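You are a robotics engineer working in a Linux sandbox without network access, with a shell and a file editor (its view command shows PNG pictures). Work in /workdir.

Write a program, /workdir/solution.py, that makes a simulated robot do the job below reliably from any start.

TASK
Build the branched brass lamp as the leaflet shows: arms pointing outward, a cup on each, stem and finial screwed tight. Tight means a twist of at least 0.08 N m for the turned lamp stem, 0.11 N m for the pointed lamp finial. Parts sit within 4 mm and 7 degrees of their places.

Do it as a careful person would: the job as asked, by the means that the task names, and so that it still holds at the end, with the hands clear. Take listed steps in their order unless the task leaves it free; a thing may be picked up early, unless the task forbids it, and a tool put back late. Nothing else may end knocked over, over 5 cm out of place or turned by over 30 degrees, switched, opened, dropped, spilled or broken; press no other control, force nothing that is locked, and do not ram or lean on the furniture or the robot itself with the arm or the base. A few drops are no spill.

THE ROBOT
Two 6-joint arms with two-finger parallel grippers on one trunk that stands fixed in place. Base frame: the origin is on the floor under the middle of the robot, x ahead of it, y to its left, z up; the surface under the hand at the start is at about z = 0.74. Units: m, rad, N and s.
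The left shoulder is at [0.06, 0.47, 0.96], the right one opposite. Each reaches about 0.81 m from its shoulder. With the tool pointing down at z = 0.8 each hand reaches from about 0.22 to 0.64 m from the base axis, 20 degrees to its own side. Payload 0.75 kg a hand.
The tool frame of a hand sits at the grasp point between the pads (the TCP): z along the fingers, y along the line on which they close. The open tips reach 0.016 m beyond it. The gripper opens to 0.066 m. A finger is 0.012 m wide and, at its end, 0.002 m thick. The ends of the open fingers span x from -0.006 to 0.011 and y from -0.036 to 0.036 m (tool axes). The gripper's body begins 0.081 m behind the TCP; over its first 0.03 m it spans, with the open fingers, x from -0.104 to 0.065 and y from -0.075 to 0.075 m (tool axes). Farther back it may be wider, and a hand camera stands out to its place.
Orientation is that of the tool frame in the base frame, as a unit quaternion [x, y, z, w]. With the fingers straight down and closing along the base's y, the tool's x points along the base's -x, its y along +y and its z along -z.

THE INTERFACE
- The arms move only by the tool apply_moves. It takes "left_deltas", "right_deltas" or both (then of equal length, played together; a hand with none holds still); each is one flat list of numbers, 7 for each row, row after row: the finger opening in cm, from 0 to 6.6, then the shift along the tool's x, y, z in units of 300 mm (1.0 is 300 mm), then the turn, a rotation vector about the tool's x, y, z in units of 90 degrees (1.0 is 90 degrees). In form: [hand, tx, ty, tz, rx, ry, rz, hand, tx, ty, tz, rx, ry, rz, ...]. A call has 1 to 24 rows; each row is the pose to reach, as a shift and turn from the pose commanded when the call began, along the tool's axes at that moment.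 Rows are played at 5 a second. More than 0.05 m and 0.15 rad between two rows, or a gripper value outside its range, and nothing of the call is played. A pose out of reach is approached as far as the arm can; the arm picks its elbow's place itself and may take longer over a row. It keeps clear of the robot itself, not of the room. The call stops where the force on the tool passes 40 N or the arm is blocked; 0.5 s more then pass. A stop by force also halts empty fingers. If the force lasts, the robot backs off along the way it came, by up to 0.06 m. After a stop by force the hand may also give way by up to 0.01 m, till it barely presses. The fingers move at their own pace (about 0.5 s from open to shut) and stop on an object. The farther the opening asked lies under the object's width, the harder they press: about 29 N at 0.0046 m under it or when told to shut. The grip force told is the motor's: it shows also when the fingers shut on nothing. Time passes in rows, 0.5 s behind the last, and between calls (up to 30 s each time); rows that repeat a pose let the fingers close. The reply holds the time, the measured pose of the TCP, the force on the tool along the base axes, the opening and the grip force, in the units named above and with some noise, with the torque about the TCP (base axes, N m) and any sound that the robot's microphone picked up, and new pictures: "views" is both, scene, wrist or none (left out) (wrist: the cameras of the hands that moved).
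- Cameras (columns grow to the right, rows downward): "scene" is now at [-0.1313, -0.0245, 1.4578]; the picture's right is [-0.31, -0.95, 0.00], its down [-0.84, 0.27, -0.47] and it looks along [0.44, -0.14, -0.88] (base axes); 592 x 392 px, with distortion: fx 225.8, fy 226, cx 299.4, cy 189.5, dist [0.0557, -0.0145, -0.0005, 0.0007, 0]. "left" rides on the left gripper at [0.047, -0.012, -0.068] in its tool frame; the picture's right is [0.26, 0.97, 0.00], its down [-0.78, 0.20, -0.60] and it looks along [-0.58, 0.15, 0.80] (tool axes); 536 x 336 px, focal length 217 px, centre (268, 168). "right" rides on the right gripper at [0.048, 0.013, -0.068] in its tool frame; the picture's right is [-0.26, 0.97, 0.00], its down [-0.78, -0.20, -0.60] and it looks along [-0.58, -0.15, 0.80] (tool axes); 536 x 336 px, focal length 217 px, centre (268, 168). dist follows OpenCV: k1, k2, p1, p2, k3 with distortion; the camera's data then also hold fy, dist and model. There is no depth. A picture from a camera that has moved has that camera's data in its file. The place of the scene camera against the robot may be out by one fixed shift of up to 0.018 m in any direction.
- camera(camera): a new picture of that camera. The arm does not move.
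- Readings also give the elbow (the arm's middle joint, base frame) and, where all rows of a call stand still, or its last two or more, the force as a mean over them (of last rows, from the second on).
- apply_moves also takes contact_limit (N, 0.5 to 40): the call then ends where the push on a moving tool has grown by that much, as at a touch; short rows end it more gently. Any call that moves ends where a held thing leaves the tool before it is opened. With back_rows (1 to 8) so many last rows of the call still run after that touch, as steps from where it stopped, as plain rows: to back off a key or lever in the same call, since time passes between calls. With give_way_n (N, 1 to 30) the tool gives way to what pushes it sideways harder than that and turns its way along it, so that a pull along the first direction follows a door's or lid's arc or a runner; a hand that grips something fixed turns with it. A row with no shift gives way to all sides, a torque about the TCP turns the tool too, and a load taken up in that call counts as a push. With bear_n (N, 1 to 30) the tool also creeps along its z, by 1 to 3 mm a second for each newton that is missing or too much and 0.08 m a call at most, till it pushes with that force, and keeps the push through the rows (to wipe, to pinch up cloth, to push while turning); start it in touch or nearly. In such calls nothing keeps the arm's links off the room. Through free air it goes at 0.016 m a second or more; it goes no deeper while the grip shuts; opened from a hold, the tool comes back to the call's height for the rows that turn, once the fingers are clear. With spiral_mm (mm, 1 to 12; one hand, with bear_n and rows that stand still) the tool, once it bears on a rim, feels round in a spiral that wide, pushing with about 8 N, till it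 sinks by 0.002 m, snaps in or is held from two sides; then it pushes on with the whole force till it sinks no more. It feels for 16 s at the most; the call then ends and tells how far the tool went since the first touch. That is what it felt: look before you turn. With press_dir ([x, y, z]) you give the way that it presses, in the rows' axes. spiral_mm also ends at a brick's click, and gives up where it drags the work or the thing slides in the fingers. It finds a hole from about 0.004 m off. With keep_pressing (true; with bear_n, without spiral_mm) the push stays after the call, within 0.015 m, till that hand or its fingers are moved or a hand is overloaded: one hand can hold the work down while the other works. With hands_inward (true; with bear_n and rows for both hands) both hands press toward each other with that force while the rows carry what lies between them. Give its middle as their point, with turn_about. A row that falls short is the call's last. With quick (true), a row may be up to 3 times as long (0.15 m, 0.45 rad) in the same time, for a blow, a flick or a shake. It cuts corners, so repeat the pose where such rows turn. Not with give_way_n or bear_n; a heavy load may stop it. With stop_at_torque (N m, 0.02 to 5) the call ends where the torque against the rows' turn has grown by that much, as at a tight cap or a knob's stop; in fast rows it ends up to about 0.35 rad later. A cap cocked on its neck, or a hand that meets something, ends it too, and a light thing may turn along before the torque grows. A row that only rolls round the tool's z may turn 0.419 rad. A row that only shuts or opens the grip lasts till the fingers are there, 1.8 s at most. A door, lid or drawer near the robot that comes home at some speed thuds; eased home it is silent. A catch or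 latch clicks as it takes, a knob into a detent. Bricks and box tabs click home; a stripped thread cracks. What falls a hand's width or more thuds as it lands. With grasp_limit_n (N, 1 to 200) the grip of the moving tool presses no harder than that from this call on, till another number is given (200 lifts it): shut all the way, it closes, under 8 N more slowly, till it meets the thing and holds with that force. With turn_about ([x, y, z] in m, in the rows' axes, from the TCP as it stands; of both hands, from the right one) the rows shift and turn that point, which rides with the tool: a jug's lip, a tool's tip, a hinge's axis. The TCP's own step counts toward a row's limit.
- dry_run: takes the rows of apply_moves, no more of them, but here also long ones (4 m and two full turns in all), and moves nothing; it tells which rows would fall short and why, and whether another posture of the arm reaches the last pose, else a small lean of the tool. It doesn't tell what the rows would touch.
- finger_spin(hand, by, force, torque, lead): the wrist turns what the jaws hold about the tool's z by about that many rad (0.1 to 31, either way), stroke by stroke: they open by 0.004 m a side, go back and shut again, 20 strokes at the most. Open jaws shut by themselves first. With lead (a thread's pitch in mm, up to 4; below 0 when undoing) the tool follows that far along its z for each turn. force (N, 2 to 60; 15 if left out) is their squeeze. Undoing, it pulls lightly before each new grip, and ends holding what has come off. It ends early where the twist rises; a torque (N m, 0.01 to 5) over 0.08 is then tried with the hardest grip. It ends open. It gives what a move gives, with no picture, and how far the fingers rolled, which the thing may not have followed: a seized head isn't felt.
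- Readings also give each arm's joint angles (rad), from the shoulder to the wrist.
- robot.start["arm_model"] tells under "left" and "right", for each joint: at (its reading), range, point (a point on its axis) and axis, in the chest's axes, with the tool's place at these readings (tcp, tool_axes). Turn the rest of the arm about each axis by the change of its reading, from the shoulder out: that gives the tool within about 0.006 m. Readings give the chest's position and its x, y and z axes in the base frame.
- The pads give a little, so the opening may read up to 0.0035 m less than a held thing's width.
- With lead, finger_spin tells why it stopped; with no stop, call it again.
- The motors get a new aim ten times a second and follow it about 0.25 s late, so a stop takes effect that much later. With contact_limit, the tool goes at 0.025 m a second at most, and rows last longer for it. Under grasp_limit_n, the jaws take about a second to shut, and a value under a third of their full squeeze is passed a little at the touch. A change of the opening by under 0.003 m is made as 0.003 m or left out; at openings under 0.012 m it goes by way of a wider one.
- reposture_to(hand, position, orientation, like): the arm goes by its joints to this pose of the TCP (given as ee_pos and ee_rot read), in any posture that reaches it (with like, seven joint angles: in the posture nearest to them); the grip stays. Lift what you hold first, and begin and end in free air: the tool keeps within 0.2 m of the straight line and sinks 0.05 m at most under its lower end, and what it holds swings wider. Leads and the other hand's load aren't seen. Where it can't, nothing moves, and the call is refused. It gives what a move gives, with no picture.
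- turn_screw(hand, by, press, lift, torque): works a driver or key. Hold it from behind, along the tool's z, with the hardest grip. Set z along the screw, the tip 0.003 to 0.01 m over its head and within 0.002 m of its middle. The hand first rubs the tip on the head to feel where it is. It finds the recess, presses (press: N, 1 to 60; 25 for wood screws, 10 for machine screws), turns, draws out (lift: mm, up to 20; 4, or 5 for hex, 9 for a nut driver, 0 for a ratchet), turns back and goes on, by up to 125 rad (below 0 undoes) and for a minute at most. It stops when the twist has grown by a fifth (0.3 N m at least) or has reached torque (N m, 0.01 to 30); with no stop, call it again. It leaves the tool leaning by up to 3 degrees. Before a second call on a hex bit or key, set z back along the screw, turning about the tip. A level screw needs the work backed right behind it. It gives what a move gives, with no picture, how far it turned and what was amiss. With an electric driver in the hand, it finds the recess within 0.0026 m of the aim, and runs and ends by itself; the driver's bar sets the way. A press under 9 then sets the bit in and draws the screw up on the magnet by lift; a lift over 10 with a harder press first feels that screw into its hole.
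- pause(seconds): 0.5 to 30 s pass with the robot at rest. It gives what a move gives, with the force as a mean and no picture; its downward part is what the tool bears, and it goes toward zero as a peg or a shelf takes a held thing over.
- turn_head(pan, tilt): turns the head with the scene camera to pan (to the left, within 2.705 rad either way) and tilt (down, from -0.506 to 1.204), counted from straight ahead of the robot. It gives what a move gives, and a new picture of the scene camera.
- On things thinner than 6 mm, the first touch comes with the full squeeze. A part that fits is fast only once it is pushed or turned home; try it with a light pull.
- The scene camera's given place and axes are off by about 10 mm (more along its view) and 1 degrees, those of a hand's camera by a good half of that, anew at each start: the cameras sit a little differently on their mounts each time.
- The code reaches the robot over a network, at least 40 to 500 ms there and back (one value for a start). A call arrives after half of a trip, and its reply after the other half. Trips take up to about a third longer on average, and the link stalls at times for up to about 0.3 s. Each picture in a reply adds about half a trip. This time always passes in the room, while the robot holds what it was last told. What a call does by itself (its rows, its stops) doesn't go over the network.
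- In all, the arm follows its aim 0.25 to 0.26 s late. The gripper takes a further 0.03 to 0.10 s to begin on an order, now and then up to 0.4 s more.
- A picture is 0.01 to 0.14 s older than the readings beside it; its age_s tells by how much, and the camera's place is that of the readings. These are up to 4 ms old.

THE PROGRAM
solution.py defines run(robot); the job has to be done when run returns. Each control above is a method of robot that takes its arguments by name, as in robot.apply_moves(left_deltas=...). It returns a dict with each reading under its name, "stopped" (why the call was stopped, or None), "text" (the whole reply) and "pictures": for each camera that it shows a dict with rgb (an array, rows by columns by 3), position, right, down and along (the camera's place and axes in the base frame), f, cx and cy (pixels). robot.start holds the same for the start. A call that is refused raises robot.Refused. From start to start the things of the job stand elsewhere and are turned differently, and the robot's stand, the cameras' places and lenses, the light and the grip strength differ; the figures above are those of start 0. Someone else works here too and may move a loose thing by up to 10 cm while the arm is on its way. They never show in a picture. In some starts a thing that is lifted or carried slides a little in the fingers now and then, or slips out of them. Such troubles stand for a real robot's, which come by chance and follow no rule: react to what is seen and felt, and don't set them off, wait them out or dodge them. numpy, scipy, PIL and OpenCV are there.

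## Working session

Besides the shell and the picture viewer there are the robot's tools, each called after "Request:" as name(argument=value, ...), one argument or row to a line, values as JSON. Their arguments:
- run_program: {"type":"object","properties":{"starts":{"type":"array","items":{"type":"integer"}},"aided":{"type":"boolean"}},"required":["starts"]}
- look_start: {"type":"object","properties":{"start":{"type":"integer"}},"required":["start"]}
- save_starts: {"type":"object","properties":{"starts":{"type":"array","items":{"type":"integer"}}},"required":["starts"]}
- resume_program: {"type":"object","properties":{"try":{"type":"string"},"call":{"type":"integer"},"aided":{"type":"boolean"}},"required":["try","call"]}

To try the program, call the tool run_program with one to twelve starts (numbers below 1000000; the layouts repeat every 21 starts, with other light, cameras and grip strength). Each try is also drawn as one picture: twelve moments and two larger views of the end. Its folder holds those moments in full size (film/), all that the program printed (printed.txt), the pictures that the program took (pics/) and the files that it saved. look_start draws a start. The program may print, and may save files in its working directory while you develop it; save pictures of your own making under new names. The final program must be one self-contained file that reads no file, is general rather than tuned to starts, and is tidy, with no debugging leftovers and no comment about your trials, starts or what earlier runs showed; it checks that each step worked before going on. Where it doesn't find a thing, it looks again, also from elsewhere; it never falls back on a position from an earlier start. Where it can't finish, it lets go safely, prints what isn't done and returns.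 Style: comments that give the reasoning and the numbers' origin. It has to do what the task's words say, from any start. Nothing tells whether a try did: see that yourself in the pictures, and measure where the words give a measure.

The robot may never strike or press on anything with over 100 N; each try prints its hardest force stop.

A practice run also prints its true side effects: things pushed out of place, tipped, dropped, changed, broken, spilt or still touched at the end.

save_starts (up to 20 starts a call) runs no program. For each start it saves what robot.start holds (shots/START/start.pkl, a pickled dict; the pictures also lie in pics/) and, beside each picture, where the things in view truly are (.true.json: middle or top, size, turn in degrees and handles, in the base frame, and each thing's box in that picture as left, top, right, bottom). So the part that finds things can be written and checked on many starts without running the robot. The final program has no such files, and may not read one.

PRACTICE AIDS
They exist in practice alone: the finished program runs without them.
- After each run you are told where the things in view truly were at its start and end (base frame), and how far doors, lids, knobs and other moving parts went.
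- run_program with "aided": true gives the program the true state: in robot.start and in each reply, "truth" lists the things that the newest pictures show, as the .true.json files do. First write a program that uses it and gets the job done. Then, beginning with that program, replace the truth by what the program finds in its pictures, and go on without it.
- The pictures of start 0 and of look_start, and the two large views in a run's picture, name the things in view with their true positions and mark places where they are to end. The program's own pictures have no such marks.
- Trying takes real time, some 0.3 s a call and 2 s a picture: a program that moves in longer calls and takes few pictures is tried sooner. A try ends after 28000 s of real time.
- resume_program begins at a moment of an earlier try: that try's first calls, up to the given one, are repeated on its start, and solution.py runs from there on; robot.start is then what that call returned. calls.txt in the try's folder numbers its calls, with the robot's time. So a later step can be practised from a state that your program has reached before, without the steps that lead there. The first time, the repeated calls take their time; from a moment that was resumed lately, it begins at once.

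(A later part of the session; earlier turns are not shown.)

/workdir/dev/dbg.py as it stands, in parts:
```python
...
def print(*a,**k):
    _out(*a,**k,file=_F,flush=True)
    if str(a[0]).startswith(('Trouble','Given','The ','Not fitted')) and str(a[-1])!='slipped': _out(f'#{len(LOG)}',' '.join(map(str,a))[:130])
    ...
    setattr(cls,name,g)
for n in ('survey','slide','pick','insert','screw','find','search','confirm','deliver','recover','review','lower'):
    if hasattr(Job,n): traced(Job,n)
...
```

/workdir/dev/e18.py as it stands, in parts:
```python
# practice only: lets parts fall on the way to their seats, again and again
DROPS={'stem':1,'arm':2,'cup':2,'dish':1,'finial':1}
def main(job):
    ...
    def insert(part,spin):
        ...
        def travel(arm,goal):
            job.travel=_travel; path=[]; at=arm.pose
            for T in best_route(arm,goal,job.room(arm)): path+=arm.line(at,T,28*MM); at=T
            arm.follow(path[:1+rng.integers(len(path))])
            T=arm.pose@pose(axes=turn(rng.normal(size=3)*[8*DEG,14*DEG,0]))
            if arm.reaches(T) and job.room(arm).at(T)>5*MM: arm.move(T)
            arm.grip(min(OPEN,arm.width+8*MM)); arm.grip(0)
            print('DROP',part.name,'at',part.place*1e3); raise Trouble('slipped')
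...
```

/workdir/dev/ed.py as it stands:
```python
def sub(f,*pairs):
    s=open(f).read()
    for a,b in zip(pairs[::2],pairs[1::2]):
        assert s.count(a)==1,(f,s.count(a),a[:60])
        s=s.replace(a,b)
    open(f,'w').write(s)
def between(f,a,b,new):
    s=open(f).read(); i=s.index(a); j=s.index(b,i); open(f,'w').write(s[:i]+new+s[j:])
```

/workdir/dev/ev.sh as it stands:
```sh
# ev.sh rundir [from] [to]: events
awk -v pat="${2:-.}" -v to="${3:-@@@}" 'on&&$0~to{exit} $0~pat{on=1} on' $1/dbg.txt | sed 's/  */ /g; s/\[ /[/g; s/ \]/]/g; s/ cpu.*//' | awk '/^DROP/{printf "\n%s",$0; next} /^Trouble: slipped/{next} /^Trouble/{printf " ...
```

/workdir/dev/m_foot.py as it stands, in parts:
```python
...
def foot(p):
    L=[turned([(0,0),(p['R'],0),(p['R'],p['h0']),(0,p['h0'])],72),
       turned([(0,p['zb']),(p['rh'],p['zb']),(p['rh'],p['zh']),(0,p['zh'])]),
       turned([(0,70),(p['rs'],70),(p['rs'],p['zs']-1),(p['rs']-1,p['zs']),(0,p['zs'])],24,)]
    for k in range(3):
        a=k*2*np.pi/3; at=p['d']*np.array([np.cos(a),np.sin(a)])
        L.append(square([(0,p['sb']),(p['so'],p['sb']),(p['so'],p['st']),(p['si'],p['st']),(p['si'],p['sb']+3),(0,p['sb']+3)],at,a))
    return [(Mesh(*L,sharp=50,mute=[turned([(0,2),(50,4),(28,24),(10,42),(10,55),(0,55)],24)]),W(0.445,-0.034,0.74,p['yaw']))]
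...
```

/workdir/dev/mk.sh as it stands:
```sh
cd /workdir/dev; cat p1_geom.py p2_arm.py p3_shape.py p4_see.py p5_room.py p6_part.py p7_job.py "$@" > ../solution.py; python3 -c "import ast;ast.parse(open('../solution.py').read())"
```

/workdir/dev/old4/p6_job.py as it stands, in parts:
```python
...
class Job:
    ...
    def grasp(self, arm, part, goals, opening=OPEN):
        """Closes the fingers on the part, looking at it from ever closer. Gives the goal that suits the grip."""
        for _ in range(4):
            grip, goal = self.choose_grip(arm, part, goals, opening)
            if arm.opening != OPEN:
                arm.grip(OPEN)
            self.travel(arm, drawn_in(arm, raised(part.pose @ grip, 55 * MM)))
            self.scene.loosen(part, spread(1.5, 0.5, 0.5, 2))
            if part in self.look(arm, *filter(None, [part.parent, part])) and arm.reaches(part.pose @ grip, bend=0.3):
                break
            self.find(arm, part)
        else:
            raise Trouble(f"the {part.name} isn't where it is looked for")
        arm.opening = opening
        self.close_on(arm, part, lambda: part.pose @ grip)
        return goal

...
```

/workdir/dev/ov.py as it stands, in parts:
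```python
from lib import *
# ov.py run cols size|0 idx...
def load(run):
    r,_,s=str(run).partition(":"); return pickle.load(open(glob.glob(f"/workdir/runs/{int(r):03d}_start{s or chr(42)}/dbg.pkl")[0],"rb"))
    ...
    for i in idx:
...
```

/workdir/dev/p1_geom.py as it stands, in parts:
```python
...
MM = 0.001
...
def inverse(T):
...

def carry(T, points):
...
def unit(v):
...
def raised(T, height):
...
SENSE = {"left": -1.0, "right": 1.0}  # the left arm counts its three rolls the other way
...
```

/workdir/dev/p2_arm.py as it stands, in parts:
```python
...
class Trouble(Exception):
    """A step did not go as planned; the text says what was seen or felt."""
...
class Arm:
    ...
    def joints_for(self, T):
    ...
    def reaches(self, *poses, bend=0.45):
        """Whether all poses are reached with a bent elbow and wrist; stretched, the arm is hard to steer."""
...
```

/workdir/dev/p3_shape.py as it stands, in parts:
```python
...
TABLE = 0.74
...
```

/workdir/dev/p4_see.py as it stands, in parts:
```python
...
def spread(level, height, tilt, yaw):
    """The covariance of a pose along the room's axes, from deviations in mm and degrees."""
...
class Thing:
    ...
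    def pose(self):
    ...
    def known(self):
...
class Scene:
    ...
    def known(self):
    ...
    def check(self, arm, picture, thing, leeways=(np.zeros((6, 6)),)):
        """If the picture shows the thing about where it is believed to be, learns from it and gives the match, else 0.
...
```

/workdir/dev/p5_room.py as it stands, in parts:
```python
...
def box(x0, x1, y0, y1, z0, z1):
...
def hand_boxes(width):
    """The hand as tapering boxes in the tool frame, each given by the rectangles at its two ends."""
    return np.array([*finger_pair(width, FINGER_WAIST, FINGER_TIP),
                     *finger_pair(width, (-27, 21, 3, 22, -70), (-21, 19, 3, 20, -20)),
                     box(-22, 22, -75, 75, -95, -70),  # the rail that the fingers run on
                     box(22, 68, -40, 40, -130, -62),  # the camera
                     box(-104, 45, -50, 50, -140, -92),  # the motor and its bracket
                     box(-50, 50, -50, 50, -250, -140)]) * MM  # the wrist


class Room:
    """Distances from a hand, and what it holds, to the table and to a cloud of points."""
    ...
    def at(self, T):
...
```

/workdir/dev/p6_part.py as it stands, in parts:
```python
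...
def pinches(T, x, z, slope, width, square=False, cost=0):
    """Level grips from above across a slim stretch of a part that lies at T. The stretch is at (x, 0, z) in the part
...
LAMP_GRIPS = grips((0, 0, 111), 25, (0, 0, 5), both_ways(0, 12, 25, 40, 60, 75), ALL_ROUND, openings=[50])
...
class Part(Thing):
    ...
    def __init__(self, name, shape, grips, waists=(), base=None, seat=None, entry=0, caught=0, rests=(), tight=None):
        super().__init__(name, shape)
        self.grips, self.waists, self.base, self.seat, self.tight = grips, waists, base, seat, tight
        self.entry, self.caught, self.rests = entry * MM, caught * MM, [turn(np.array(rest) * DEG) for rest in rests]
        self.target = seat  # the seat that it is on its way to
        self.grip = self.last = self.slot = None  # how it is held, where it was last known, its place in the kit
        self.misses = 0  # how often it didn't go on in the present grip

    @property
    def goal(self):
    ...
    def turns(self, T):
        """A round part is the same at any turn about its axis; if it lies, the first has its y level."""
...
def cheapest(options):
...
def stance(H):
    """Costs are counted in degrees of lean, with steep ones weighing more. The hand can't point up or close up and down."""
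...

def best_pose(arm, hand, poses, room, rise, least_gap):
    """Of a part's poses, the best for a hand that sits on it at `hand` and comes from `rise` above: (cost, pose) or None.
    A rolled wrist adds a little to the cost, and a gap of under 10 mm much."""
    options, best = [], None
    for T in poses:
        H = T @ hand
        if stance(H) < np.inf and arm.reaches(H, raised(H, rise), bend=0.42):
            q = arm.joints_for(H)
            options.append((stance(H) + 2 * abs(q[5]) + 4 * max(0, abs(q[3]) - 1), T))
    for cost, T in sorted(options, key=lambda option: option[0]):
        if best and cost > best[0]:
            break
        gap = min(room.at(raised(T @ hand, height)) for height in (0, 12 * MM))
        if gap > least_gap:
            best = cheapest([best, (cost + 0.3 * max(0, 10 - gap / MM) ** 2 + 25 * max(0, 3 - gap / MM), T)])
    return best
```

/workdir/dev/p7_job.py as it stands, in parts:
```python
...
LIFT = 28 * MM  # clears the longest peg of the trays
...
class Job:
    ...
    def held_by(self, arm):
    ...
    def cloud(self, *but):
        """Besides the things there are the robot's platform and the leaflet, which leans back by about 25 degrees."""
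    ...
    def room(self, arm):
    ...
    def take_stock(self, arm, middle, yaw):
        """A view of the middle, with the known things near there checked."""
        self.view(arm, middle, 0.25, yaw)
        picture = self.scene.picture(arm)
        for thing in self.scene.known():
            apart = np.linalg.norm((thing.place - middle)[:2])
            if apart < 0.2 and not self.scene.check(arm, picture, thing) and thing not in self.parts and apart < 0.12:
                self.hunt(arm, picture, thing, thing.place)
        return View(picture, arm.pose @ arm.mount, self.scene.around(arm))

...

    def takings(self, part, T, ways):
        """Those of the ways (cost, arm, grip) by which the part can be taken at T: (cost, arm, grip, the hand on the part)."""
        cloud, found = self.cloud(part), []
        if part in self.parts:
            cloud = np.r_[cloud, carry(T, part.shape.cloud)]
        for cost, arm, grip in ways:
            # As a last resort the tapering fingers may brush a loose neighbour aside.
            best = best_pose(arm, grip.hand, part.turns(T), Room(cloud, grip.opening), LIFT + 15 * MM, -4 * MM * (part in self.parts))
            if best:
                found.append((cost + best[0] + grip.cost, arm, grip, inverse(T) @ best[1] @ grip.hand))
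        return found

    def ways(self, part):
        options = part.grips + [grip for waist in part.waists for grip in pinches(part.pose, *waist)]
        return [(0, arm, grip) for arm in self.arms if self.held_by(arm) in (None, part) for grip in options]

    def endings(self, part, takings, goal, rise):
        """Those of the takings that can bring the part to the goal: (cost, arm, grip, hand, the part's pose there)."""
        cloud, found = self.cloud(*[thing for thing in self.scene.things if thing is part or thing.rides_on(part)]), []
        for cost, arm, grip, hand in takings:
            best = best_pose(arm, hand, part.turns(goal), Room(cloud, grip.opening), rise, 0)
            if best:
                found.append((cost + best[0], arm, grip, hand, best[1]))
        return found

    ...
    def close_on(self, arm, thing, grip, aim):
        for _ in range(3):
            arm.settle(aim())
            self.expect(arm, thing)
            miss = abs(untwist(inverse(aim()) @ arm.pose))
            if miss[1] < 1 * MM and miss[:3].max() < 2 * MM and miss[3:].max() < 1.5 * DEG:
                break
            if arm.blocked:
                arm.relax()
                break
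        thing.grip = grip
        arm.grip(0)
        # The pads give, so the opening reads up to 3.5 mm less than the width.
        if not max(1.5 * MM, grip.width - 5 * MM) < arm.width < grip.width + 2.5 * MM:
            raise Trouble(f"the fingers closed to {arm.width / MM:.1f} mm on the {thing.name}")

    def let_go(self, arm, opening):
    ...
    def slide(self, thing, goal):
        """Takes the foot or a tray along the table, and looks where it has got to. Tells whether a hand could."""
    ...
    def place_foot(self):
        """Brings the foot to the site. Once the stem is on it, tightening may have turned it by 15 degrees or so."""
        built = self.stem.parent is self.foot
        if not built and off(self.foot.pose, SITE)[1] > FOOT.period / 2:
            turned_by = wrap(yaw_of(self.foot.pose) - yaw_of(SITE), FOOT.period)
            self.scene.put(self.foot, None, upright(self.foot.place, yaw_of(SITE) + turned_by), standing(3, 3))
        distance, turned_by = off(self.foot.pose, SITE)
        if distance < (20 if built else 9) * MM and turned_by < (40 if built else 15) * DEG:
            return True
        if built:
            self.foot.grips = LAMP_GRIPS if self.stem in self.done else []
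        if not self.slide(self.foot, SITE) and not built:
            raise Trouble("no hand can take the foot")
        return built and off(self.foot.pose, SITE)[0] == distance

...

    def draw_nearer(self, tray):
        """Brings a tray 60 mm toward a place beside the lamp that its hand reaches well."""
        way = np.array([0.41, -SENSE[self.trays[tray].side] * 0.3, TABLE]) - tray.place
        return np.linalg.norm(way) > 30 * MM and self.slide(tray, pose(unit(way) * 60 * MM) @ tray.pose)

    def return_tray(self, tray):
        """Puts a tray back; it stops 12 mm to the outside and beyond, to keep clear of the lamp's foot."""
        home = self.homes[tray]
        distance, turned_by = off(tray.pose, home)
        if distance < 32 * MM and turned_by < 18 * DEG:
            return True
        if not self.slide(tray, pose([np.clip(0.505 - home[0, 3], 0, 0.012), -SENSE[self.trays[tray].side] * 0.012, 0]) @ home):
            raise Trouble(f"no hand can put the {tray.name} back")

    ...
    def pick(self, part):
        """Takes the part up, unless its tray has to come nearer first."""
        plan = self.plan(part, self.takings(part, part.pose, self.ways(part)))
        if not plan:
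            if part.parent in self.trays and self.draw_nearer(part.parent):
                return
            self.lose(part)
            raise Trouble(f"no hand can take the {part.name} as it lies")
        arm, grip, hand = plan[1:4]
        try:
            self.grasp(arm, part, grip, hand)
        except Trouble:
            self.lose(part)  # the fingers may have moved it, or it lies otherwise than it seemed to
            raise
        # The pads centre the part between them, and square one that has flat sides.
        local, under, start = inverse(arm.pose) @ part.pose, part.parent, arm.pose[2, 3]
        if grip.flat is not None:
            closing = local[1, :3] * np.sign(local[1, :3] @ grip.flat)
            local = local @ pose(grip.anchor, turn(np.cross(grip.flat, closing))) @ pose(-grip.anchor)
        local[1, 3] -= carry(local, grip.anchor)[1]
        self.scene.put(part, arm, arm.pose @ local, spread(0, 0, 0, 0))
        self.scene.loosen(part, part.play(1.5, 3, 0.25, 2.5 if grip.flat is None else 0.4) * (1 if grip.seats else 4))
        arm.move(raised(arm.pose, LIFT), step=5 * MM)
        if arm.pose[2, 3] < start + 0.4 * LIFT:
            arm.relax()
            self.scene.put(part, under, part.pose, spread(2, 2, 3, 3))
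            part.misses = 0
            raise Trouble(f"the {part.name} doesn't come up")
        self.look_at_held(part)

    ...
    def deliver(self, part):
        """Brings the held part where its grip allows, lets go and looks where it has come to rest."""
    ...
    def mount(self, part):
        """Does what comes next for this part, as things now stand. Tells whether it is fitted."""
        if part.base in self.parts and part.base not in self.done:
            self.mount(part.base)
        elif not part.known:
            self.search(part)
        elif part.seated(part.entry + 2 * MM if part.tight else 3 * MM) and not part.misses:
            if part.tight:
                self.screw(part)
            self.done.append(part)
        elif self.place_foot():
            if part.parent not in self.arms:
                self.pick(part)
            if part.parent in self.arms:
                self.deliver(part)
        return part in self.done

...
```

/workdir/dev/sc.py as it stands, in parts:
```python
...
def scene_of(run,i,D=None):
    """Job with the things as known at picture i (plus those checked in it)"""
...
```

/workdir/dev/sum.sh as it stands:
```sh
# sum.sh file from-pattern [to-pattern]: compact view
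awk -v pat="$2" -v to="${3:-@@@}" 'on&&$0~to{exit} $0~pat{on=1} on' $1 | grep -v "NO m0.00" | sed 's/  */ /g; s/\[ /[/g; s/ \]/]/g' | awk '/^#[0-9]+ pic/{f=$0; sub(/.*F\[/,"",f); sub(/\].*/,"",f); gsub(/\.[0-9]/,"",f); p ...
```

```bash
cd /workdir/dev; sh sum.sh ../runs/039_start5/dbg.txt "#286 search" "#303 search" | tail -12; sh sum.sh ../runs/039_start0/dbg.txt "#26 slide" "#97 search" | grep -v judged | cut -c1-150 | head -50
```

```text
 judged 0.55 at[191.6 46.9 742.3] tilt38
 judged 0.72 at[191.9 49.9 747.9] tilt161
 judged 0.87 at[193. 50.2 749.8] tilt83
== #292 confirm arm 2 cpu78
#294 pic88 F-4, 5, -0 | arm 2 ok m0.75 err[4.2 -1.6 1.6] tilt 83
#296 pic89 F2, -5, -1 | arm 2 ok m0.79 err[4.4 -1.8 0.1] tilt 83
== #296 pick arm 2 cpu78
 plan 6 -> left cost284 grip[64. 0. 18.] open37 lean 30/55 to table [382.1 351. 759.5] tilt16 cpu4.6
#299 pic90 F-0, 0, 4 | arm 2 ok m0.75 err[5.5 -1.3 -0.1] tilt 83
 #300 apply_moves stopped in row 6 (left hand): the force on the tool passed its limit a stops so far: 1, the hardest at 40 N | st
== #300 recover cpu84
Trouble: the left arm was stopped: stopped in row 6 (left hand): the force on the tool passed its limit at 40 N (the readings are 

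== #26 slide foot cpu7
#29 pic12 F-9, -10, -2 | foot ok m0.85 err[1.9 0.6 0.5] tilt 0 yaw-0
#33 pic13 F4, 3, 1 | foot ok m0.87 err[1.9 0.4 0.5] tilt 0 yaw-0
 #37 apply_moves stopped in row 6 (right hand): the held thing left the tool; the comma stopped in row 6 (right hand): the held th
== #37 recover cpu7
Trouble: the right arm was stopped: stopped in row 6 (right hand): the held thing left the tool; the commanded pose is now the mea
== #40 pick stem cpu7
 plan 26 -> right cost1 grip0 open66 lean 1/0 to seat [286.1 4. 816.] tilt0 cpu0.1
#42 pic14 F1, 1, 2 | stem tray ok m0.71 err[2.2 1.2 -2.] tilt 0
#45 pic15 F1, 0, 2 | stem tray ok m0.54 err[2.1 1.1 -2.] tilt 0
#48 pic16 F1, 1, -6 | stem ok m0.84 err[2.3 0.9 0.6] tilt 1
== #48 deliver stem cpu9
 plan 1 -> right cost1 grip0 open66 lean 0/0 to seat [286.1 4. 816.] tilt0 cpu0.0
== #48 insert stem cpu9
 #51 apply_moves heard: thud
DROP stem at [458.1 -126.1 869.]
== #52 recover cpu9
Trouble: slipped
== #55 search stem cpu9
#57 pic17 F-4, -5, -0 | stem tray ok m0.64 err[4.5 1.3 -2.] tilt 0
#59 pic18 F6, 5, -0 | stem tray ok m0.62 err[3.7 0.1 -2.] tilt 0
#61 pic19 F-5, -3, -1 | stem tray ok m0.74 err[3.6 0.2 -2.] tilt 0
#64 pic20 F3, 5, -0 | foot ok m0.85 err[3.1 2.9 0.5] tilt 0 yaw1
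#66 pic21 F4, 6, -1 | foot ok m0.85 err[3.1 2.8 0.5] tilt 0 yaw0
#68 pic22 F-4, -4, -0 | foot ok m0.81 err[3.1 2.6 0.5] tilt 0 yaw0
== #68 confirm stem cpu19
#70 pic23 F1, 1, 2 | stem ok m0.82 err[5.3 3.3 -2.7] tilt 90
#72 pic24 F-4, -4, 0 | stem ok m0.86 err[4.6 3.5 -2.2] tilt 90
== #72 slide foot cpu19
#74 pic25 F-4, -8, -0 | foot ok m0.82 err[2.9 2.2 0.5] tilt 0 yaw0
#76 pic26 F0, -0, 3 | foot ok m0.82 err[2.8 2.1 0.5] tilt 0 yaw0
== #84 find foot cpu20
#86 pic27 F2, 9, 1 | foot ok m0.88 err[3.1 1.8 0.5] tilt 0 yaw0
== #86 pick stem cpu20
 plan 81 -> right cost107 grip[0. 0. 53.] open25 lean 30/61 to table [290. -230. 740.] tilt0 cpu6.8
#88 pic28 F-0, 0, 2 | stem ok m0.87 err[4.9 2.4 -1.9] tilt 90
#91 pic29 F0, 1, 2 | stem ok m0.93 err[4.3 1.9 -0.6] tilt 90
#93 pic30 F1, 2, 2 | stem ok m0.91 err[4.2 1.8 -0.5] tilt 90
== #94 recover cpu28
Trouble: the fingers closed to 20.2 mm on the stem
```

```bash
cd /workdir/dev; python3 - <<'E'
from ov import *
D=load('39:5')
for n in range(296,304):
    name,k,o=D['log'][n-1]; print(n,len(k.get('left_deltas',[]))//7,np.array(o['left_ee_pos'])*1e3,o['left_ft_force'],o['left_wrist_torque'],o['left_gripper_width'],o['stopped'] and o['stopped'][:260])
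p=D['pics'][90]; H=p['cam']@inverse(p['mount']); print(H); 
from sc import scene_of
j=scene_of('39:5',90,D); part=j.branches[1]
print({k:(v[:3,3]*1e3).round() for k,v in p['known'].items()})
for dz in (0,-10,-20,-30,-40,-55):
    T=raised(H,dz*MM); print(dz,[ (t.name,round(Room(carry(t.pose,t.shape.cloud),.037).at(T)*1e3)) for t in j.scene.known() if Room(carry(t.pose,t.shape.cloud),.037).at(T)<.02], round(Room(j.cloud(*j.scene.things),.037).at(T)*1e3))
E
python3 ov.py 39:5 3 1 88 89 90
```

```text
296 1 [192.1  87.3 874.8] [2.9, -5.3, -1.7] [0.12, 0.12, 0.03] 0.0658 None
297 24 [204.6  88.6 833.1] [0.0, -1.6, 1.6] [0.14, 0.07, -0.08] 0.0658 None
298 1 [203.7  89.3 814.3] [0.3, 0.0, 3.1] [-0.01, 0.0, -0.03] 0.0658 None
299 1 [203.7  89.2 814.2] [-0.2, 0.4, 4.1] [-0.11, -0.09, 0.02] 0.0658 None
300 16 [216.2  68.8 807.7] [-0.5, 2.0, -0.9] [-0.37, -0.22, 0.29] 0.0368 stopped in row 6 (left hand): the force on the tool passed its limit at 40 N (the readings are from after the stop); the commanded pose is now the measured one
301 2 [216.   69.5 807.6] [-1.6, 4.5, 2.6] [-0.62, -0.39, 0.31] 0.0488 None
302 4 [216.9  71.  850.5] [0.0, -0.1, -3.6] [-0.13, -0.08, 0.07] 0.0488 None
303 2 [217.5  71.4 851.9] [1.0, -2.8, -3.6] [0.0, 0.08, 0.02] 0.0658 None
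[[-0.84 -0.24 -0.49  0.21]
 [-0.21  0.97 -0.12  0.08]
 [ 0.51 -0.   -0.86  0.82]
 [ 0.    0.    0.    1.  ]]
{'stem tray': array([ 486., -450.,  740.]), 'arm tray': array([470., 148., 740.]), 'foot': array([289.,  13., 740.]), 'stem': array([289.,  13., 816.]), 'arm 1': array([280.,  -8., 817.]), 'arm 2': array([197.,  14., 746.]), 'arm 3': array([475.,  93., 767.]), 'cup 1': array([407., 207., 745.]), 'cup 2': array([410., 145., 745.]), 'cup 3': array([413.,  84., 745.]), 'dish': array([ 446., -468.,  746.]), 'finial': array([ 554., -462.,  745.])}
0 [('stem', 0)] 3
-10 [('stem', 1)] 3
-20 [('stem', 0)] 3
-30 [('foot', 16), ('stem', 0), ('arm 2', 15)] 3
-40 [('foot', 11), ('stem', 0), ('arm 2', 9)] 3
-55 [('stem tray', 8), ('arm tray', 8), ('foot', -2), ('stem', 1), ('arm 1', 8), ('arm 2', 6), ('arm 3', 8), ('cup 1', 8), ('cup 2', 8), ('cup 3', 8), ('dish', 8), ('finial', 8)] 3
```

View /workdir/view/a.png

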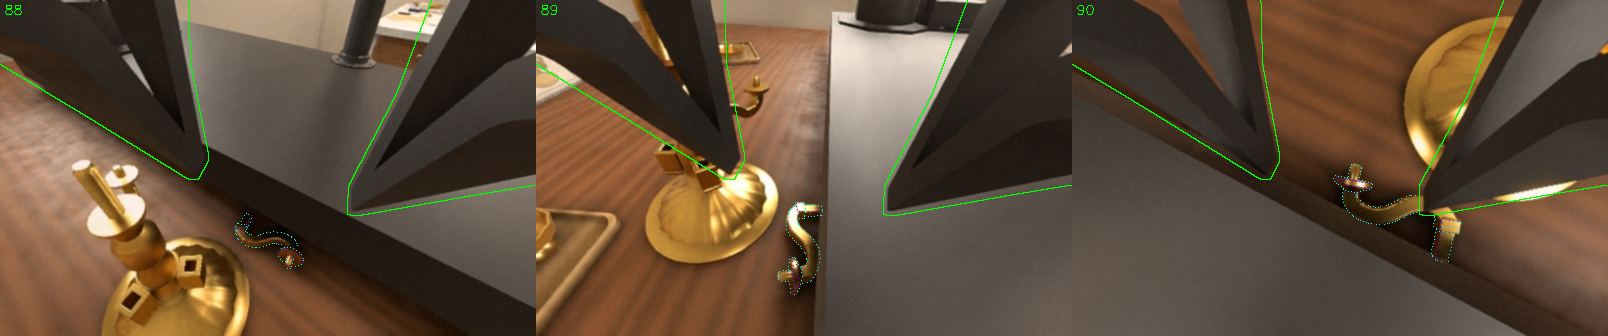

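```bash
cd /workdir/dev; cat t4.py; python3 t4.py 0 1 2 3 > /tmp/t4a.txt; cat /tmp/t4a.txt | cut -c1-250; cat p3_shape.py | sed -n 95,167p
```

```text
from ov import *
D=load('29:4')
def layout(s):
    L=[]
    for f in glob.glob(f'/workdir/shots/{s}/pics/*.true.json'):
        x=json.load(open(f)); L+=x if isinstance(x,list) else x['things']
    def g(k):
        x=[x for x in L if k in x['name']]
        return x and upright([*(x[0].get('centre') or x[0].get('middle'))[:2],TABLE],(x[0].get('yaw',x[0].get('turned'))+90)*DEG)
    return g('foot'),g('arm tray'),g('stem tray')
z=spread(0,0,0,0); ln=lambda H:round(np.arccos(min(1,-H[2,2]))/DEG)
for s in map(int,sys.argv[1:]):
    F,A,S=layout(s)
    if not len(A): continue
    if not len(S): S=upright([A[0,3],A[1,3]-.46,TABLE],0)
    j=Job(FakeRobot(D['start'])); put=j.scene.put; put(j.foot,None,F,z); put(j.arm_tray,None,A,z); put(j.stem_tray,None,S,z); j.homes={j.arm_tray:A,j.stem_tray:S}
    j.leaflet=.02+max(carry(h,e.shape.cloud)[:,0].max() for e,h in j.homes.items())
    for p in j.parts: put(p,p.slot[0],p.slot[0].pose@p.slot[1],z)
    txt=[str(s)]; t=time.time()
    def slide(thing,goal):
        b=cheapest(j.endings(thing,j.takings(thing,thing.pose,j.ways(thing)),goal,12*MM))
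        txt.append(f"{thing.name[:5]}:"+(f"{b[1].side[0]}{b[0]:.0f}/{ln(thing.pose@b[3])}" if b else 'NONE')); put(thing,None,goal,z); return True
    j.slide=slide; j.fetch_tray(); j.place_foot()
    for p in j.parts:
        r=j.plan(p,j.takings(p,p.pose,j.ways(p)))
        txt.append(f"{p.name[0]}{p.name[-1]}:"+(f"{r[1].side[0]}{r[0]:.0f}/{ln(p.pose@r[3])}{'n'*(r[2].opening<OPEN)}{'T'*(r[5] is None)}" if r else 'NONE')); put(p,p.base,p.goal,z); j.done.append(p)
    j.return_tray(j.arm_tray); print(*txt,f'{time.time()-t:.0f}s')
0 foot:r8/0 sm:r0/0 a1:l10/0 a2:l6/0 a3:l9/0 c1:l1/0 c2:l0/0 c3:l0/0 dh:r14/0n fl:r0/0 7s
1 arm t:l10/0 foot:r0/0 sm:r0/0 a1:l10/0 a2:l5/0 a3:l9/0 c1:l0/0 c2:l0/0 c3:l2/0 dh:r14/0n fl:r0/0 arm t:l10/0 8s
2 arm t:l9/0 foot:r17/15 sm:r6/6 a1:l10/0 a2:l6/0 a3:l9/0 c1:l1/0 c2:l1/0 c3:l0/0 dh:r14/0n fl:r0/0 6s
3 arm t:l9/0 foot:r25/22 sm:r6/6 a1:l10/0 a2:l6/0 a3:l9/0 c1:l1/0 c2:l0/0 c3:l0/0 dh:r14/0n fl:r0/0 arm t:l9/0 6s
HUB_TOP = 76 * MM
PIN = np.array([64, 0, 20]) * MM  # where a cup sits on an arm
SHOULDER_HEIGHT = 67 * MM  # of the stem, where the dish sits
DISH_HEIGHT = 22 * MM


def foot_shape():
    sockets = [squared([(7.55, 52), (7.55, 75.8), (4.2, 75.8), (4.2, 56)], SOCKET_RADIUS / MM * heading(a), a)
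               for a in np.arange(3) * 120 * DEG]
    return Shape(turned([(64, 0), (64, 5)], 60), turned([(14.5, 54), (14.5, 76)]),
                 turned([(3.85, 70), (3.85, 86), (2.85, 87)], 20), *sockets,
                 plain=[turned([(50, 4), (28, 24), (10, 42), (10, 55)], 20)], period=120 * DEG)


def arm_shape():
    """The origin is on the tenon's axis under the collar, and x points to the pin."""
    line = np.array([(-0.2, 4), (6, 11.75), (15, 14.15), (25, 11.65), (35, 3.95), (48, -0.45), (58.4, 2.15), (64.2, 9), (64, 14)])
    way = np.r_[0, np.cumsum(np.linalg.norm(np.diff(line, axis=0), axis=1))]
    curve, at = CubicSpline(way, line), np.linspace(0, way[-1], 22)
    (x, z), (dx, dz) = curve(at).T, unit(curve(at, 1)).T
    section = np.array([(4.85, 4.15), (4.25, 4.75), (-4.25, 4.75), (-4.85, 4.15)])
    bar = np.stack([np.c_[x + out * dz, y + 0 * x, z - out * dx] for out, y in np.r_[section, -section]], 1)
    return Shape(bar, squared([(3, -19), (3.9, -18), (3.9, 0), (5.7, 0), (5.7, 8)]),
                 turned([(5, 12.5), (13, 17), (13, 20), (3.8, 20), (3.8, 29), (2.8, 30)], 32, (64, 0)))


def cup_shape():
    """The bowl has twelve flutes."""
    rings = turned([(13.2, 0), (13.3, 2.5), (9.7, 7.85), (10.8, 11.7), (21.3, 18.1), (24.4, 30), (22.6, 30), (20.5, 23),
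                    (16, 17), (8, 13)], 24)
    rings[4:8, :, :2] *= 1 + 0.025 * (-1) ** np.arange(24)[:, None]
    return Shape(rings, period=30 * DEG)


def dish_shape():
    rings = turned([(12, 0), (34.9, 4.8), (40, 13.8), (38, 13.8), (34.2, 7.2), (10.7, 3.8), (10.7, 21.3), (10, 22),
                    (4.3, 22), (4.3, 8)], 60)
    spouts = np.exp(-(wrap(np.arange(60) * 5 * 2 * np.pi / 60) / 0.96) ** 2)
    rings[2:4, :, :2] *= 1 + 3 / 40 * spouts[:, None]
    return Shape(rings, period=72 * DEG)


def tray_shape(half_width, *rails):
    """220 long, with a wall 4 thick and 12 high, and corners of radius 14."""
    a = np.add.outer(np.arange(4), np.linspace(0, 1, 5)).ravel() * np.pi / 2
    corners = np.repeat([(1, 1), (-1, 1), (-1, -1), (1, -1)], 5, 0) * [110 - 14, half_width - 14]
    rings = [np.c_[corners + (14 - inset) * np.c_[np.cos(a), np.sin(a)], z + 0 * a]
             for inset, z in ((0.5, 0), (0, 12), (3.8, 12), (4.3, 5))]
    rails = [block((x0, x1, -75, 75, 5), (x0, x1, -75, 75, top)) for x0, x1, top in rails]
    return Shape(np.array(rings), *rails, tint="wood")


def finger_pair(width, *levels):
    """A stack for each finger in the tool frame; the levels' y counts outward from the pad."""
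    return [block(*[(x0, x1, *sorted([side * (width / MM / 2 + y0), side * (width / MM / 2 + y1)]), z) for x0, x1, y0, y1, z in levels])
            for side in (1, -1)]


FINGER_TIP, FINGER_WAIST = (-2.2, 7.8, 0, 1.8, 15.8), (-14.5, 16, 3.4, 16.9, -20)


def fingers_shape(width):
    """The fingertips' edges show well; farther back the fingers only hide things."""
    roots = finger_pair(width, (-30, 26, 6, 36, -62), (-27, 22, 4, 22, -40), FINGER_WAIST)
    return Shape(*finger_pair(width, FINGER_WAIST, FINGER_TIP), plain=roots, tint="dark")


FOOT, ARM, CUP, DISH = foot_shape(), arm_shape(), cup_shape(), dish_shape()
STEM = Shape(turned([(12.3, 0), (12.4, 3), (6.9, 18.1), (12.25, 25.9), (12.5, 40.6), (12.2, 44.7), (6.9, 51.6), (7.4, 58.4),
                     (12.3, 64), (12.5, 67), (3.85, 67), (3.85, 99), (2.85, 100)]), period=0)
FINIAL = Shape(turned([(11.3, 0), (11.3, 3.1), (6.1, 16.25), (11.3, 20.9), (11.5, 32.7), (5.9, 43), (0.9, 54)]), period=0)
ARM_TRAY = tray_shape(100, (-7, 15, 27), (46, 58, 22))
STEM_TRAY = tray_shape(85)
```

```bash
cd /workdir/dev; python3 - <<'E'
from ed import *
between('p7_job.py','    def takings(self, part, T, ways):','    def endings(self',
'''    def takings(self, part, T, ways):
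        """Those of the ways (cost, arm, grip) by which the part can be taken at T: (cost, arm, grip, the hand on the part)."""
        cloud, firm, found = self.cloud(part), self.cloud(part, *[each for each in self.parts if each not in self.done]), []
        if part in self.parts:
            cloud = np.r_[cloud, carry(T, part.shape.cloud)]
        for cost, arm, grip in ways:
            best = best_pose(arm, grip.hand, part.turns(T), LIFT + 15 * MM, Room(cloud, grip.opening), Room(firm, grip.opening))
            if best:
                cost += best[0] + grip.cost + 100 * part.failed.count(tuple(grip.anchor))
                found.append((cost, arm, grip, inverse(T) @ best[1] @ grip.hand))
        return found

    def ways(self, part):
        options = part.grips + [grip for waist in part.waists for grip in pinches(part.pose, *waist)]
        if part is self.stem.parent is self.foot:
            options = LAMP_GRIPS if self.stem in self.done else []  # the stem covers the foot's stud
        return [(0, arm, grip) for arm in self.arms if self.held_by(arm) in (None, part) for grip in options]

''')
sub('p7_job.py',
'''best_pose(arm, hand, part.turns(goal), Room(cloud, grip.opening), rise, 0)''','''best_pose(arm, hand, part.turns(goal), rise, Room(cloud, grip.opening))''',
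'''        if built:
            self.foot.grips = LAMP_GRIPS if self.stem in self.done else []
''','',
'''            raise Trouble(f"the fingers closed to {arm.width / MM:.1f} mm on the {thing.name}")
''','''            thing.failed.append(tuple(grip.anchor))
            raise Trouble(f"the fingers closed to {arm.width / MM:.1f} mm on the {thing.name}")
        thing.failed.clear()
''',
'''        """Takes the part up, unless its tray has to come nearer first."""
        plan = self.plan(part, self.takings(part, part.pose, self.ways(part)))
        if not plan:
            if part.parent in self.trays and self.draw_nearer(part.parent):
                return
''','''        for _ in range(4):
            plan = self.plan(part, self.takings(part, part.pose, self.ways(part)))
            if plan or not self.make_room(part):
                break
        if not plan:
''',
'''            if part.parent in self.arms:
                self.deliver(part)
''','''            self.deliver(part)
''',
'''            if apart < 0.2 and not self.scene.check(arm, picture, thing) and thing not in self.parts and apart < 0.12:
''','''            knocked = [spread(0, 0, 0, 0)] + [spread(7, 1, 3, 5)] * (thing in self.parts and thing not in self.done)
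            if apart < 0.2 and not self.scene.check(arm, picture, thing, knocked) and thing not in self.parts and apart < 0.12:
''',
'''        """A view of the middle, with the known things near there checked."""''',
'''        """A view of the middle, with the known things near there checked; what fell may have knocked loose ones aside."""''')
between('p7_job.py','    def draw_nearer(self, tray):','    def return_tray',
'''    def make_room(self, part):
        """For a part that no hand can take. Brings its tray 60 mm toward a place that the tray's hand reaches well,
        or takes the lamp 0.11 m aside if that is close by. Tells whether anything was moved."""
        if part.parent in self.trays:
            tray = part.parent
            way = np.array([0.41, -SENSE[self.trays[tray].side] * 0.3, TABLE]) - tray.place
            return np.linalg.norm(way) > 30 * MM and self.slide(tray, pose(unit(way) * 60 * MM) @ tray.pose)
        away = self.foot.place - carry(part.pose, part.shape.middle)
        return part.parent is None and np.linalg.norm(away) < 0.13 and self.slide(
            self.foot, pose([0, np.sign(away[1]) * 0.11, 0]) @ self.foot.pose)

''')
between('p6_part.py','def best_pose(','@@@END',
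'''def best_pose(arm, hand, poses, rise, room, firm=None):
    """Of a part's poses, the best for a hand that sits on it at `hand` and comes from `rise` above: (cost, pose) or None.
    A rolled wrist adds a little to the cost, and a gap of under 10 mm much. If the room of the `firm` things is given,
    the tapering fingers may, as a last resort, brush a loose one aside by up to 4 mm."""
    def gap_in(room):
        return min(room.at(raised(T @ hand, height)) for height in (0, 12 * MM, rise))

    options, best = [], None
    for T in poses:
        H = T @ hand
        if stance(H) < np.inf and arm.reaches(H, raised(H, rise), bend=0.42):
            q = arm.joints_for(H)
            options.append((stance(H) + 2 * abs(q[5]) + 4 * max(0, abs(q[3]) - 1), T))
    for cost, T in sorted(options, key=lambda option: option[0]):
        if best and cost > best[0]:
            break
        gap = gap_in(room)
        if gap > 1 * MM or firm and gap > -4 * MM and gap_in(firm) > 1 * MM:
            best = cheapest([best, (cost + 0.3 * max(0, 10 - gap / MM) ** 2 + 25 * max(0, 3 - gap / MM), T)])
    return best
''') if False else None
s=open('p6_part.py').read(); s=s[:s.index('def best_pose(')]+'''def best_pose(arm, hand, poses, rise, room, firm=None):
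    """Of a part's poses, the best for a hand that sits on it at `hand` and comes from `rise` above: (cost, pose) or None.
    A rolled wrist adds a little to the cost, and a gap of under 10 mm much. If the room of the `firm` things is given,
    the tapering fingers may, as a last resort, brush a loose one aside by up to 4 mm."""
    def gap_in(room, T):
        return min(room.at(raised(T @ hand, height)) for height in (0, 12 * MM, rise))

    options, best = [], None
    for T in poses:
        H = T @ hand
        if stance(H) < np.inf and arm.reaches(H, raised(H, rise), bend=0.42):
            q = arm.joints_for(H)
            options.append((stance(H) + 2 * abs(q[5]) + 4 * max(0, abs(q[3]) - 1), T))
    for cost, T in sorted(options, key=lambda option: option[0]):
        if best and cost > best[0]:
            break
        gap = gap_in(room, T)
        if gap > 0.5 * MM or firm and gap > -4 * MM and gap_in(firm, T) > 0.5 * MM:
            best = cheapest([best, (cost + 0.3 * max(0, 10 - gap / MM) ** 2 + 25 * max(0, 3 - gap / MM), T)])
    return best
'''
s=s.replace('''        self.misses = 0  # how often it didn't go on in the present grip
''','''        self.misses = 0  # how often it didn't go on in the present grip
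        self.failed = []  # the anchors at which the fingers have missed it
''')
open('p6_part.py','w').write(s)
sub('p5_room.py','''    """The hand as tapering boxes in the tool frame, each given by the rectangles at its two ends."""''',
'''    """The hand as tapering boxes in the tool frame, each given by the rectangles at its two ends.
    Those behind the fingers have 5 mm to spare, since an error in the hand's tilt tells most there."""''',
'box(-22, 22, -75, 75, -95, -70)','box(-27, 27, -80, 80, -95, -66)',
'box(22, 68, -40, 40, -130, -62)','box(22, 73, -45, 45, -130, -57)',
'box(-104, 45, -50, 50, -140, -92)','box(-109, 50, -55, 55, -140, -87)',
'box(-50, 50, -50, 50, -250, -140)','box(-55, 55, -55, 55, -250, -140)')
E
python3 t4.py 0 1 2 3 4 5 6 7| cut -c1-250 &  python3 sc.py "39:1,61,arm 1" "39:1,68,arm 1" "39:5,90,arm 2" "38:16,184,cup 1"; wait
```

```text
39:1,61,arm 1 True  [31] l c227 g34 12/57>spare [75] r c7 g0 0/0>S 9.4s
39:1,68,arm 1 True  [46] l c348 g[48.  0. -0.] 0/7>T90 [105] l c104 g[64.  0. 18.] 45/47>T16 [112] r c16 g0 16/0>S 25.1s
39:5,90,arm 2 False  NONE of 0 3.9s
38:16,184,cup 1 True  [40] l c31 g5 27/18>S 1.8s
0 foot:r8/0 sm:r5/0 a1:l11/0 a2:l7/0 a3:l10/0 c1:l1/0 c2:l0/0 c3:l0/0 dh:r14/0n fl:r0/0 12s
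1 arm t:l10/0 foot:r0/0 sm:r5/0 a1:l11/0 a2:l7/0 a3:l10/0 c1:l0/0 c2:l0/0 c3:l2/0 dh:r14/0n fl:r0/0 arm t:l10/0 13s
2 arm t:l9/0 foot:r17/15 sm:r11/6 a1:l12/0 a2:l7/0 a3:l10/0 c1:l1/0 c2:l1/0 c3:l0/0 dh:r14/0n fl:r1/0 12s
3 arm t:l9/0 foot:r25/22 sm:r11/6 a1:l11/0 a2:l7/0 a3:l10/0 c1:l1/0 c2:l0/0 c3:l0/0 dh:r14/0n fl:r1/0 arm t:l9/0 10s
4 arm t:l10/0 foot:r1/0 sm:r5/0 a1:l11/0 a2:l7/0 a3:l10/0 c1:l0/0 c2:l0/0 c3:l2/0 dh:r14/0n fl:r0/0 arm t:l10/0 12s
5 arm t:l10/0 foot:r2/0 sm:r5/0 a1:l11/0 a2:l7/0 a3:l10/0 c1:l0/0 c2:l0/0 c3:l2/0 dh:r13/0n fl:r0/0 arm t:l10/0 12s
6 arm t:l10/0 foot:r1/0 sm:r5/0 a1:l11/0 a2:l7/0 a3:l10/0 c1:l0/0 c2:l0/0 c3:l2/0 dh:r13/0n fl:r0/0 arm t:l10/0 13s
7 arm t:l10/0 foot:r2/0 sm:r5/0 a1:l11/0 a2:l7/0 a3:l10/0 c1:l1/0 c2:l0/0 c3:l0/0 dh:r13/0n fl:r0/0 arm t:l10/0 11s
```

```bash
cd /workdir/dev; python3 - <<'E'
from ed import *
sub('p7_job.py','if part is self.stem.parent is self.foot:','if part is self.foot and self.stem.parent is self.foot:')
sub('e18.py',"DROPS={'stem':1,'arm':2,'cup':2,'dish':1,'finial':1}","DROPS={'stem':1,'arm':1,'cup':1,'dish':1,'finial':1}",
"path[:1+rng.integers(len(path))]","path[:1+int(rng.random()**1.5*len(path))]")
sub('dbg.py',"'review','lower')","'review','lower','make_room')")
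E
sed -i 's/(search|slide|screw|review)/(search|slide|screw|review|make_room)/' ev.sh; sh mk.sh dbg.py e18.py
```

```text
(no output)
```

Request:
run_program(
  starts=[21,22,26,29],
  aided=true,
)

```text
start 21: the program ran to its end; ended at 2551 s after 1013 calls; force stops 0; side effects: lamp cup was dropped, not set down; lamp arm was dropped, not set down; lamp dish was dropped, not set down; lamp cup was dropped, not set down; picture: runs/040_start21/film.png
truly, at the start (base frame, m): brass lamp foot middle [0.445, -0.035, 0.783], turned -77.0 degrees; curved lamp arm middle [0.526, 0.252, 0.773], turned 3.0 degrees; small lamp cup middle [0.426, 0.254, 0.76], turned -87.0 degrees; curved lamp arm middle [0.529, 0.197, 0.773], turned 3.0 degrees; small lamp cup middle [0.429, 0.192, 0.76], turned -87.0 degrees; curved lamp arm middle [0.531, 0.142, 0.773], turned 3.0 degrees; small lamp cup middle [0.432, 0.131, 0.76], turned -87.0 degrees; five-spout lamp dish middle [0.441, -0.259, 0.756], turned -94.0 degrees; turned lamp stem middle [0.543, -0.226, 0.795], turned -94.0 degrees; pointed lamp finial middle [0.538, -0.305, 0.772], turned -94.0 degrees; lamp stem tray middle [0.482, -0.262, 0.748], turned -94.0 degrees; lamp arm tray middle [0.489, 0.195, 0.753], turned -87.0 degrees; branched lamp leaflet middle [0.733, -0.008, 0.873], turned -88.0 degrees
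truly, at the end (base frame, m): brass lamp foot middle [0.289, 0.004, 0.783], turned -84.0 degrees; curved lamp arm middle [0.265, -0.049, 0.821], turned -114.0 degrees; small lamp cup middle [0.252, -0.076, 0.849], turned -144.0 degrees; curved lamp arm middle [0.255, 0.051, 0.821], turned 126.0 degrees; small lamp cup middle [0.238, 0.075, 0.849], turned 44.0 degrees; curved lamp arm middle [0.347, 0.01, 0.821], turned 6.0 degrees; small lamp cup middle [0.376, 0.013, 0.849], turned 62.0 degrees; five-spout lamp dish middle [0.289, 0.004, 0.894], turned -50.0 degrees; turned lamp stem middle [0.289, 0.004, 0.866], turned -75.0 degrees; pointed lamp finial middle [0.289, 0.004, 0.932], turned -143.0 degrees; lamp stem tray middle [0.481, -0.263, 0.748], turned -94.0 degrees; lamp arm tray middle [0.488, 0.195, 0.753], turned -87.0 degrees
#506 Trouble: the cup 2 wasn't where it was expected
#520 Trouble: the left arm was stopped: stopped in row 9 (left hand): the held thing left the tool; the commanded pose is now the measu
#544 Trouble: the fingers closed to 0.0 mm on the cup 2
#648 Trouble: the cup 3 wasn't where it was expected
#1013 The lamp is built.

start 22: the program ran to its end; ended at 1054 s after 485 calls; force stops 0; side effects: none; picture: runs/040_start22/film.png
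truly, at the start (base frame, m): brass lamp foot middle [0.444, -0.23, 0.783], turned -107.0 degrees; curved lamp arm middle [0.537, 0.065, 0.773], turned -5.0 degrees; small lamp cup middle [0.439, 0.081, 0.76], turned -95.0 degrees; curved lamp arm middle [0.532, 0.01, 0.773], turned -5.0 degrees; small lamp cup middle [0.433, 0.019, 0.76], turned -95.0 degrees; curved lamp arm middle [0.527, -0.045, 0.773], turned -5.0 degrees; small lamp cup middle [0.427, -0.042, 0.76], turned -95.0 degrees; five-spout lamp dish middle [0.451, -0.421, 0.756], turned -90.0 degrees; turned lamp stem middle [0.551, -0.382, 0.795], turned -90.0 degrees; pointed lamp finial middle [0.551, -0.462, 0.772], turned -90.0 degrees; lamp stem tray middle [0.493, -0.421, 0.748], turned -90.0 degrees; lamp arm tray middle [0.493, 0.014, 0.753], turned -95.0 degrees; branched lamp leaflet middle [0.742, -0.205, 0.873], turned -94.0 degrees
truly, at the end (base frame, m): brass lamp foot middle [0.289, 0.123, 0.783], turned -84.0 degrees; curved lamp arm middle [0.265, 0.07, 0.821], turned -114.0 degrees; small lamp cup middle [0.415, 0.214, 0.76], turned -87.0 degrees; curved lamp arm middle [0.204, -0.008, 0.749], turned -65.0 degrees; small lamp cup middle [0.417, 0.152, 0.76], turned -87.0 degrees; curved lamp arm middle [0.519, 0.102, 0.773], turned 3.0 degrees; small lamp cup middle [0.42, 0.091, 0.76], turned -87.0 degrees; five-spout lamp dish middle [0.45, -0.422, 0.756], turned -90.0 degrees; turned lamp stem middle [0.289, 0.123, 0.866], turned -52.0 degrees; pointed lamp finial middle [0.55, -0.462, 0.772], turned -90.0 degrees; lamp stem tray middle [0.492, -0.422, 0.748], turned -90.0 degrees; lamp arm tray middle [0.477, 0.155, 0.753], turned -87.0 degrees
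#197 Trouble: the left arm was stopped: stopped in row 6 (left hand): the held thing left the tool; the commanded pose is now the measu
#296 Trouble: no hand can take the arm 2 as it lies
#346 Trouble: the arm 2 wasn't where it was expected
#395 Trouble: no hand can take the arm 2 as it lies
#439 Trouble: no hand can take the arm 2 as it lies
#485 Trouble: no hand can take the arm 2 as it lies
]>DROPS[part.name.rstrip(' 123')]+4: raise SystemError('too many searches')
                                                      ^^^^^^^^^^^^^^^^^^^^^^^^^^^^^^^^^^^^^^
SystemError: too many searches

start 26: the program ran to its end; ended at 238 s after 95 calls; force stops 0; side effects: none; picture: runs/040_start26/film.png
truly, at the start (base frame, m): brass lamp foot middle [0.449, -0.22, 0.783], turned -69.0 degrees; curved lamp arm middle [0.535, 0.05, 0.773], turned -10.0 degrees; small lamp cup middle [0.438, 0.075, 0.76], turned -100.0 degrees; curved lamp arm middle [0.525, -0.004, 0.773], turned -10.0 degrees; small lamp cup middle [0.427, 0.014, 0.76], turned -100.0 degrees; curved lamp arm middle [0.515, -0.058, 0.773], turned -10.0 degrees; small lamp cup middle [0.416, -0.046, 0.76], turned -100.0 degrees; five-spout lamp dish middle [0.442, -0.467, 0.756], turned -66.0 degrees; turned lamp stem middle [0.517, -0.389, 0.795], turned -66.0 degrees; pointed lamp finial middle [0.55, -0.462, 0.772], turned -66.0 degrees; lamp arm tray middle [0.486, 0.003, 0.753], turned -100.0 degrees; lamp stem tray middle [0.481, -0.449, 0.748], turned -66.0 degrees
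truly, at the end (base frame, m): brass lamp foot middle [0.449, -0.22, 0.783], turned -69.0 degrees; curved lamp arm middle [0.535, 0.05, 0.773], turned -10.0 degrees; small lamp cup middle [0.438, 0.075, 0.76], turned -100.0 degrees; curved lamp arm middle [0.525, -0.004, 0.773], turned -10.0 degrees; small lamp cup middle [0.427, 0.014, 0.76], turned -100.0 degrees; curved lamp arm middle [0.515, -0.058, 0.773], turned -10.0 degrees; small lamp cup middle [0.416, -0.046, 0.76], turned -100.0 degrees; five-spout lamp dish middle [0.442, -0.467, 0.756], turned -66.0 degrees; turned lamp stem middle [0.517, -0.389, 0.795], turned -66.0 degrees; pointed lamp finial middle [0.55, -0.462, 0.772], turned -66.0 degrees; lamp stem tray middle [0.481, -0.449, 0.748], turned -66.0 degrees; rosewood cloth box middle [0.517, 0.615, 0.768], turned -90.0 degrees
#34 Trouble: the arm tray can't be found
#54 Trouble: the arm tray can't be found
#74 Trouble: the arm tray can't be found
#94 Given up, because the arm tray can't be found.
#95 Not fitted: stem, arm 1, arm 2, arm 3, cup 1, cup 2, cup 3, dish, finial

start 29: the program ran to its end; ended at 2132 s after 867 calls; force stops 0; side effects: lamp dish was dropped, not set down; lamp arm was dropped, not set down; lamp cup was dropped, not set down; lamp cup was dropped, not set down; picture: runs/040_start29/film.png
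truly, at the start (base frame, m): brass lamp foot middle [0.528, -0.045, 0.783], turned -79.0 degrees; curved lamp arm middle [0.571, 0.216, 0.773], turned -2.0 degrees; small lamp cup middle [0.472, 0.226, 0.76], turned -92.0 degrees; curved lamp arm middle [0.57, 0.161, 0.773], turned -2.0 degrees; small lamp cup middle [0.47, 0.164, 0.76], turned -92.0 degrees; curved lamp arm middle [0.568, 0.106, 0.773], turned -2.0 degrees; small lamp cup middle [0.469, 0.103, 0.76], turned -92.0 degrees; five-spout lamp dish middle [0.498, -0.284, 0.756], turned -79.0 degrees; turned lamp stem middle [0.588, -0.225, 0.795], turned -79.0 degrees; pointed lamp finial middle [0.604, -0.303, 0.772], turned -79.0 degrees; lamp arm tray middle [0.53, 0.163, 0.753], turned -92.0 degrees
truly, at the end (base frame, m): brass lamp foot middle [0.295, 0.009, 0.783], turned -83.0 degrees; curved lamp arm middle [0.271, -0.045, 0.821], turned -113.0 degrees; small lamp cup middle [0.26, -0.072, 0.849], turned 131.0 degrees; curved lamp arm middle [0.26, 0.056, 0.821], turned 127.0 degrees; small lamp cup middle [0.243, 0.079, 0.849], turned -32.0 degrees; curved lamp arm middle [0.353, 0.016, 0.821], turned 7.0 degrees; small lamp cup middle [0.382, 0.019, 0.849], turned 88.0 degrees; five-spout lamp dish middle [0.295, 0.009, 0.894], turned -126.0 degrees; turned lamp stem middle [0.295, 0.009, 0.866], turned -62.0 degrees; pointed lamp finial middle [0.295, 0.009, 0.932], turned -23.0 degrees; lamp stem tray middle [0.538, -0.276, 0.748], turned -79.0 degrees; lamp arm tray middle [0.526, 0.169, 0.753], turned -91.0 degrees
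#867 The lamp is built.
```

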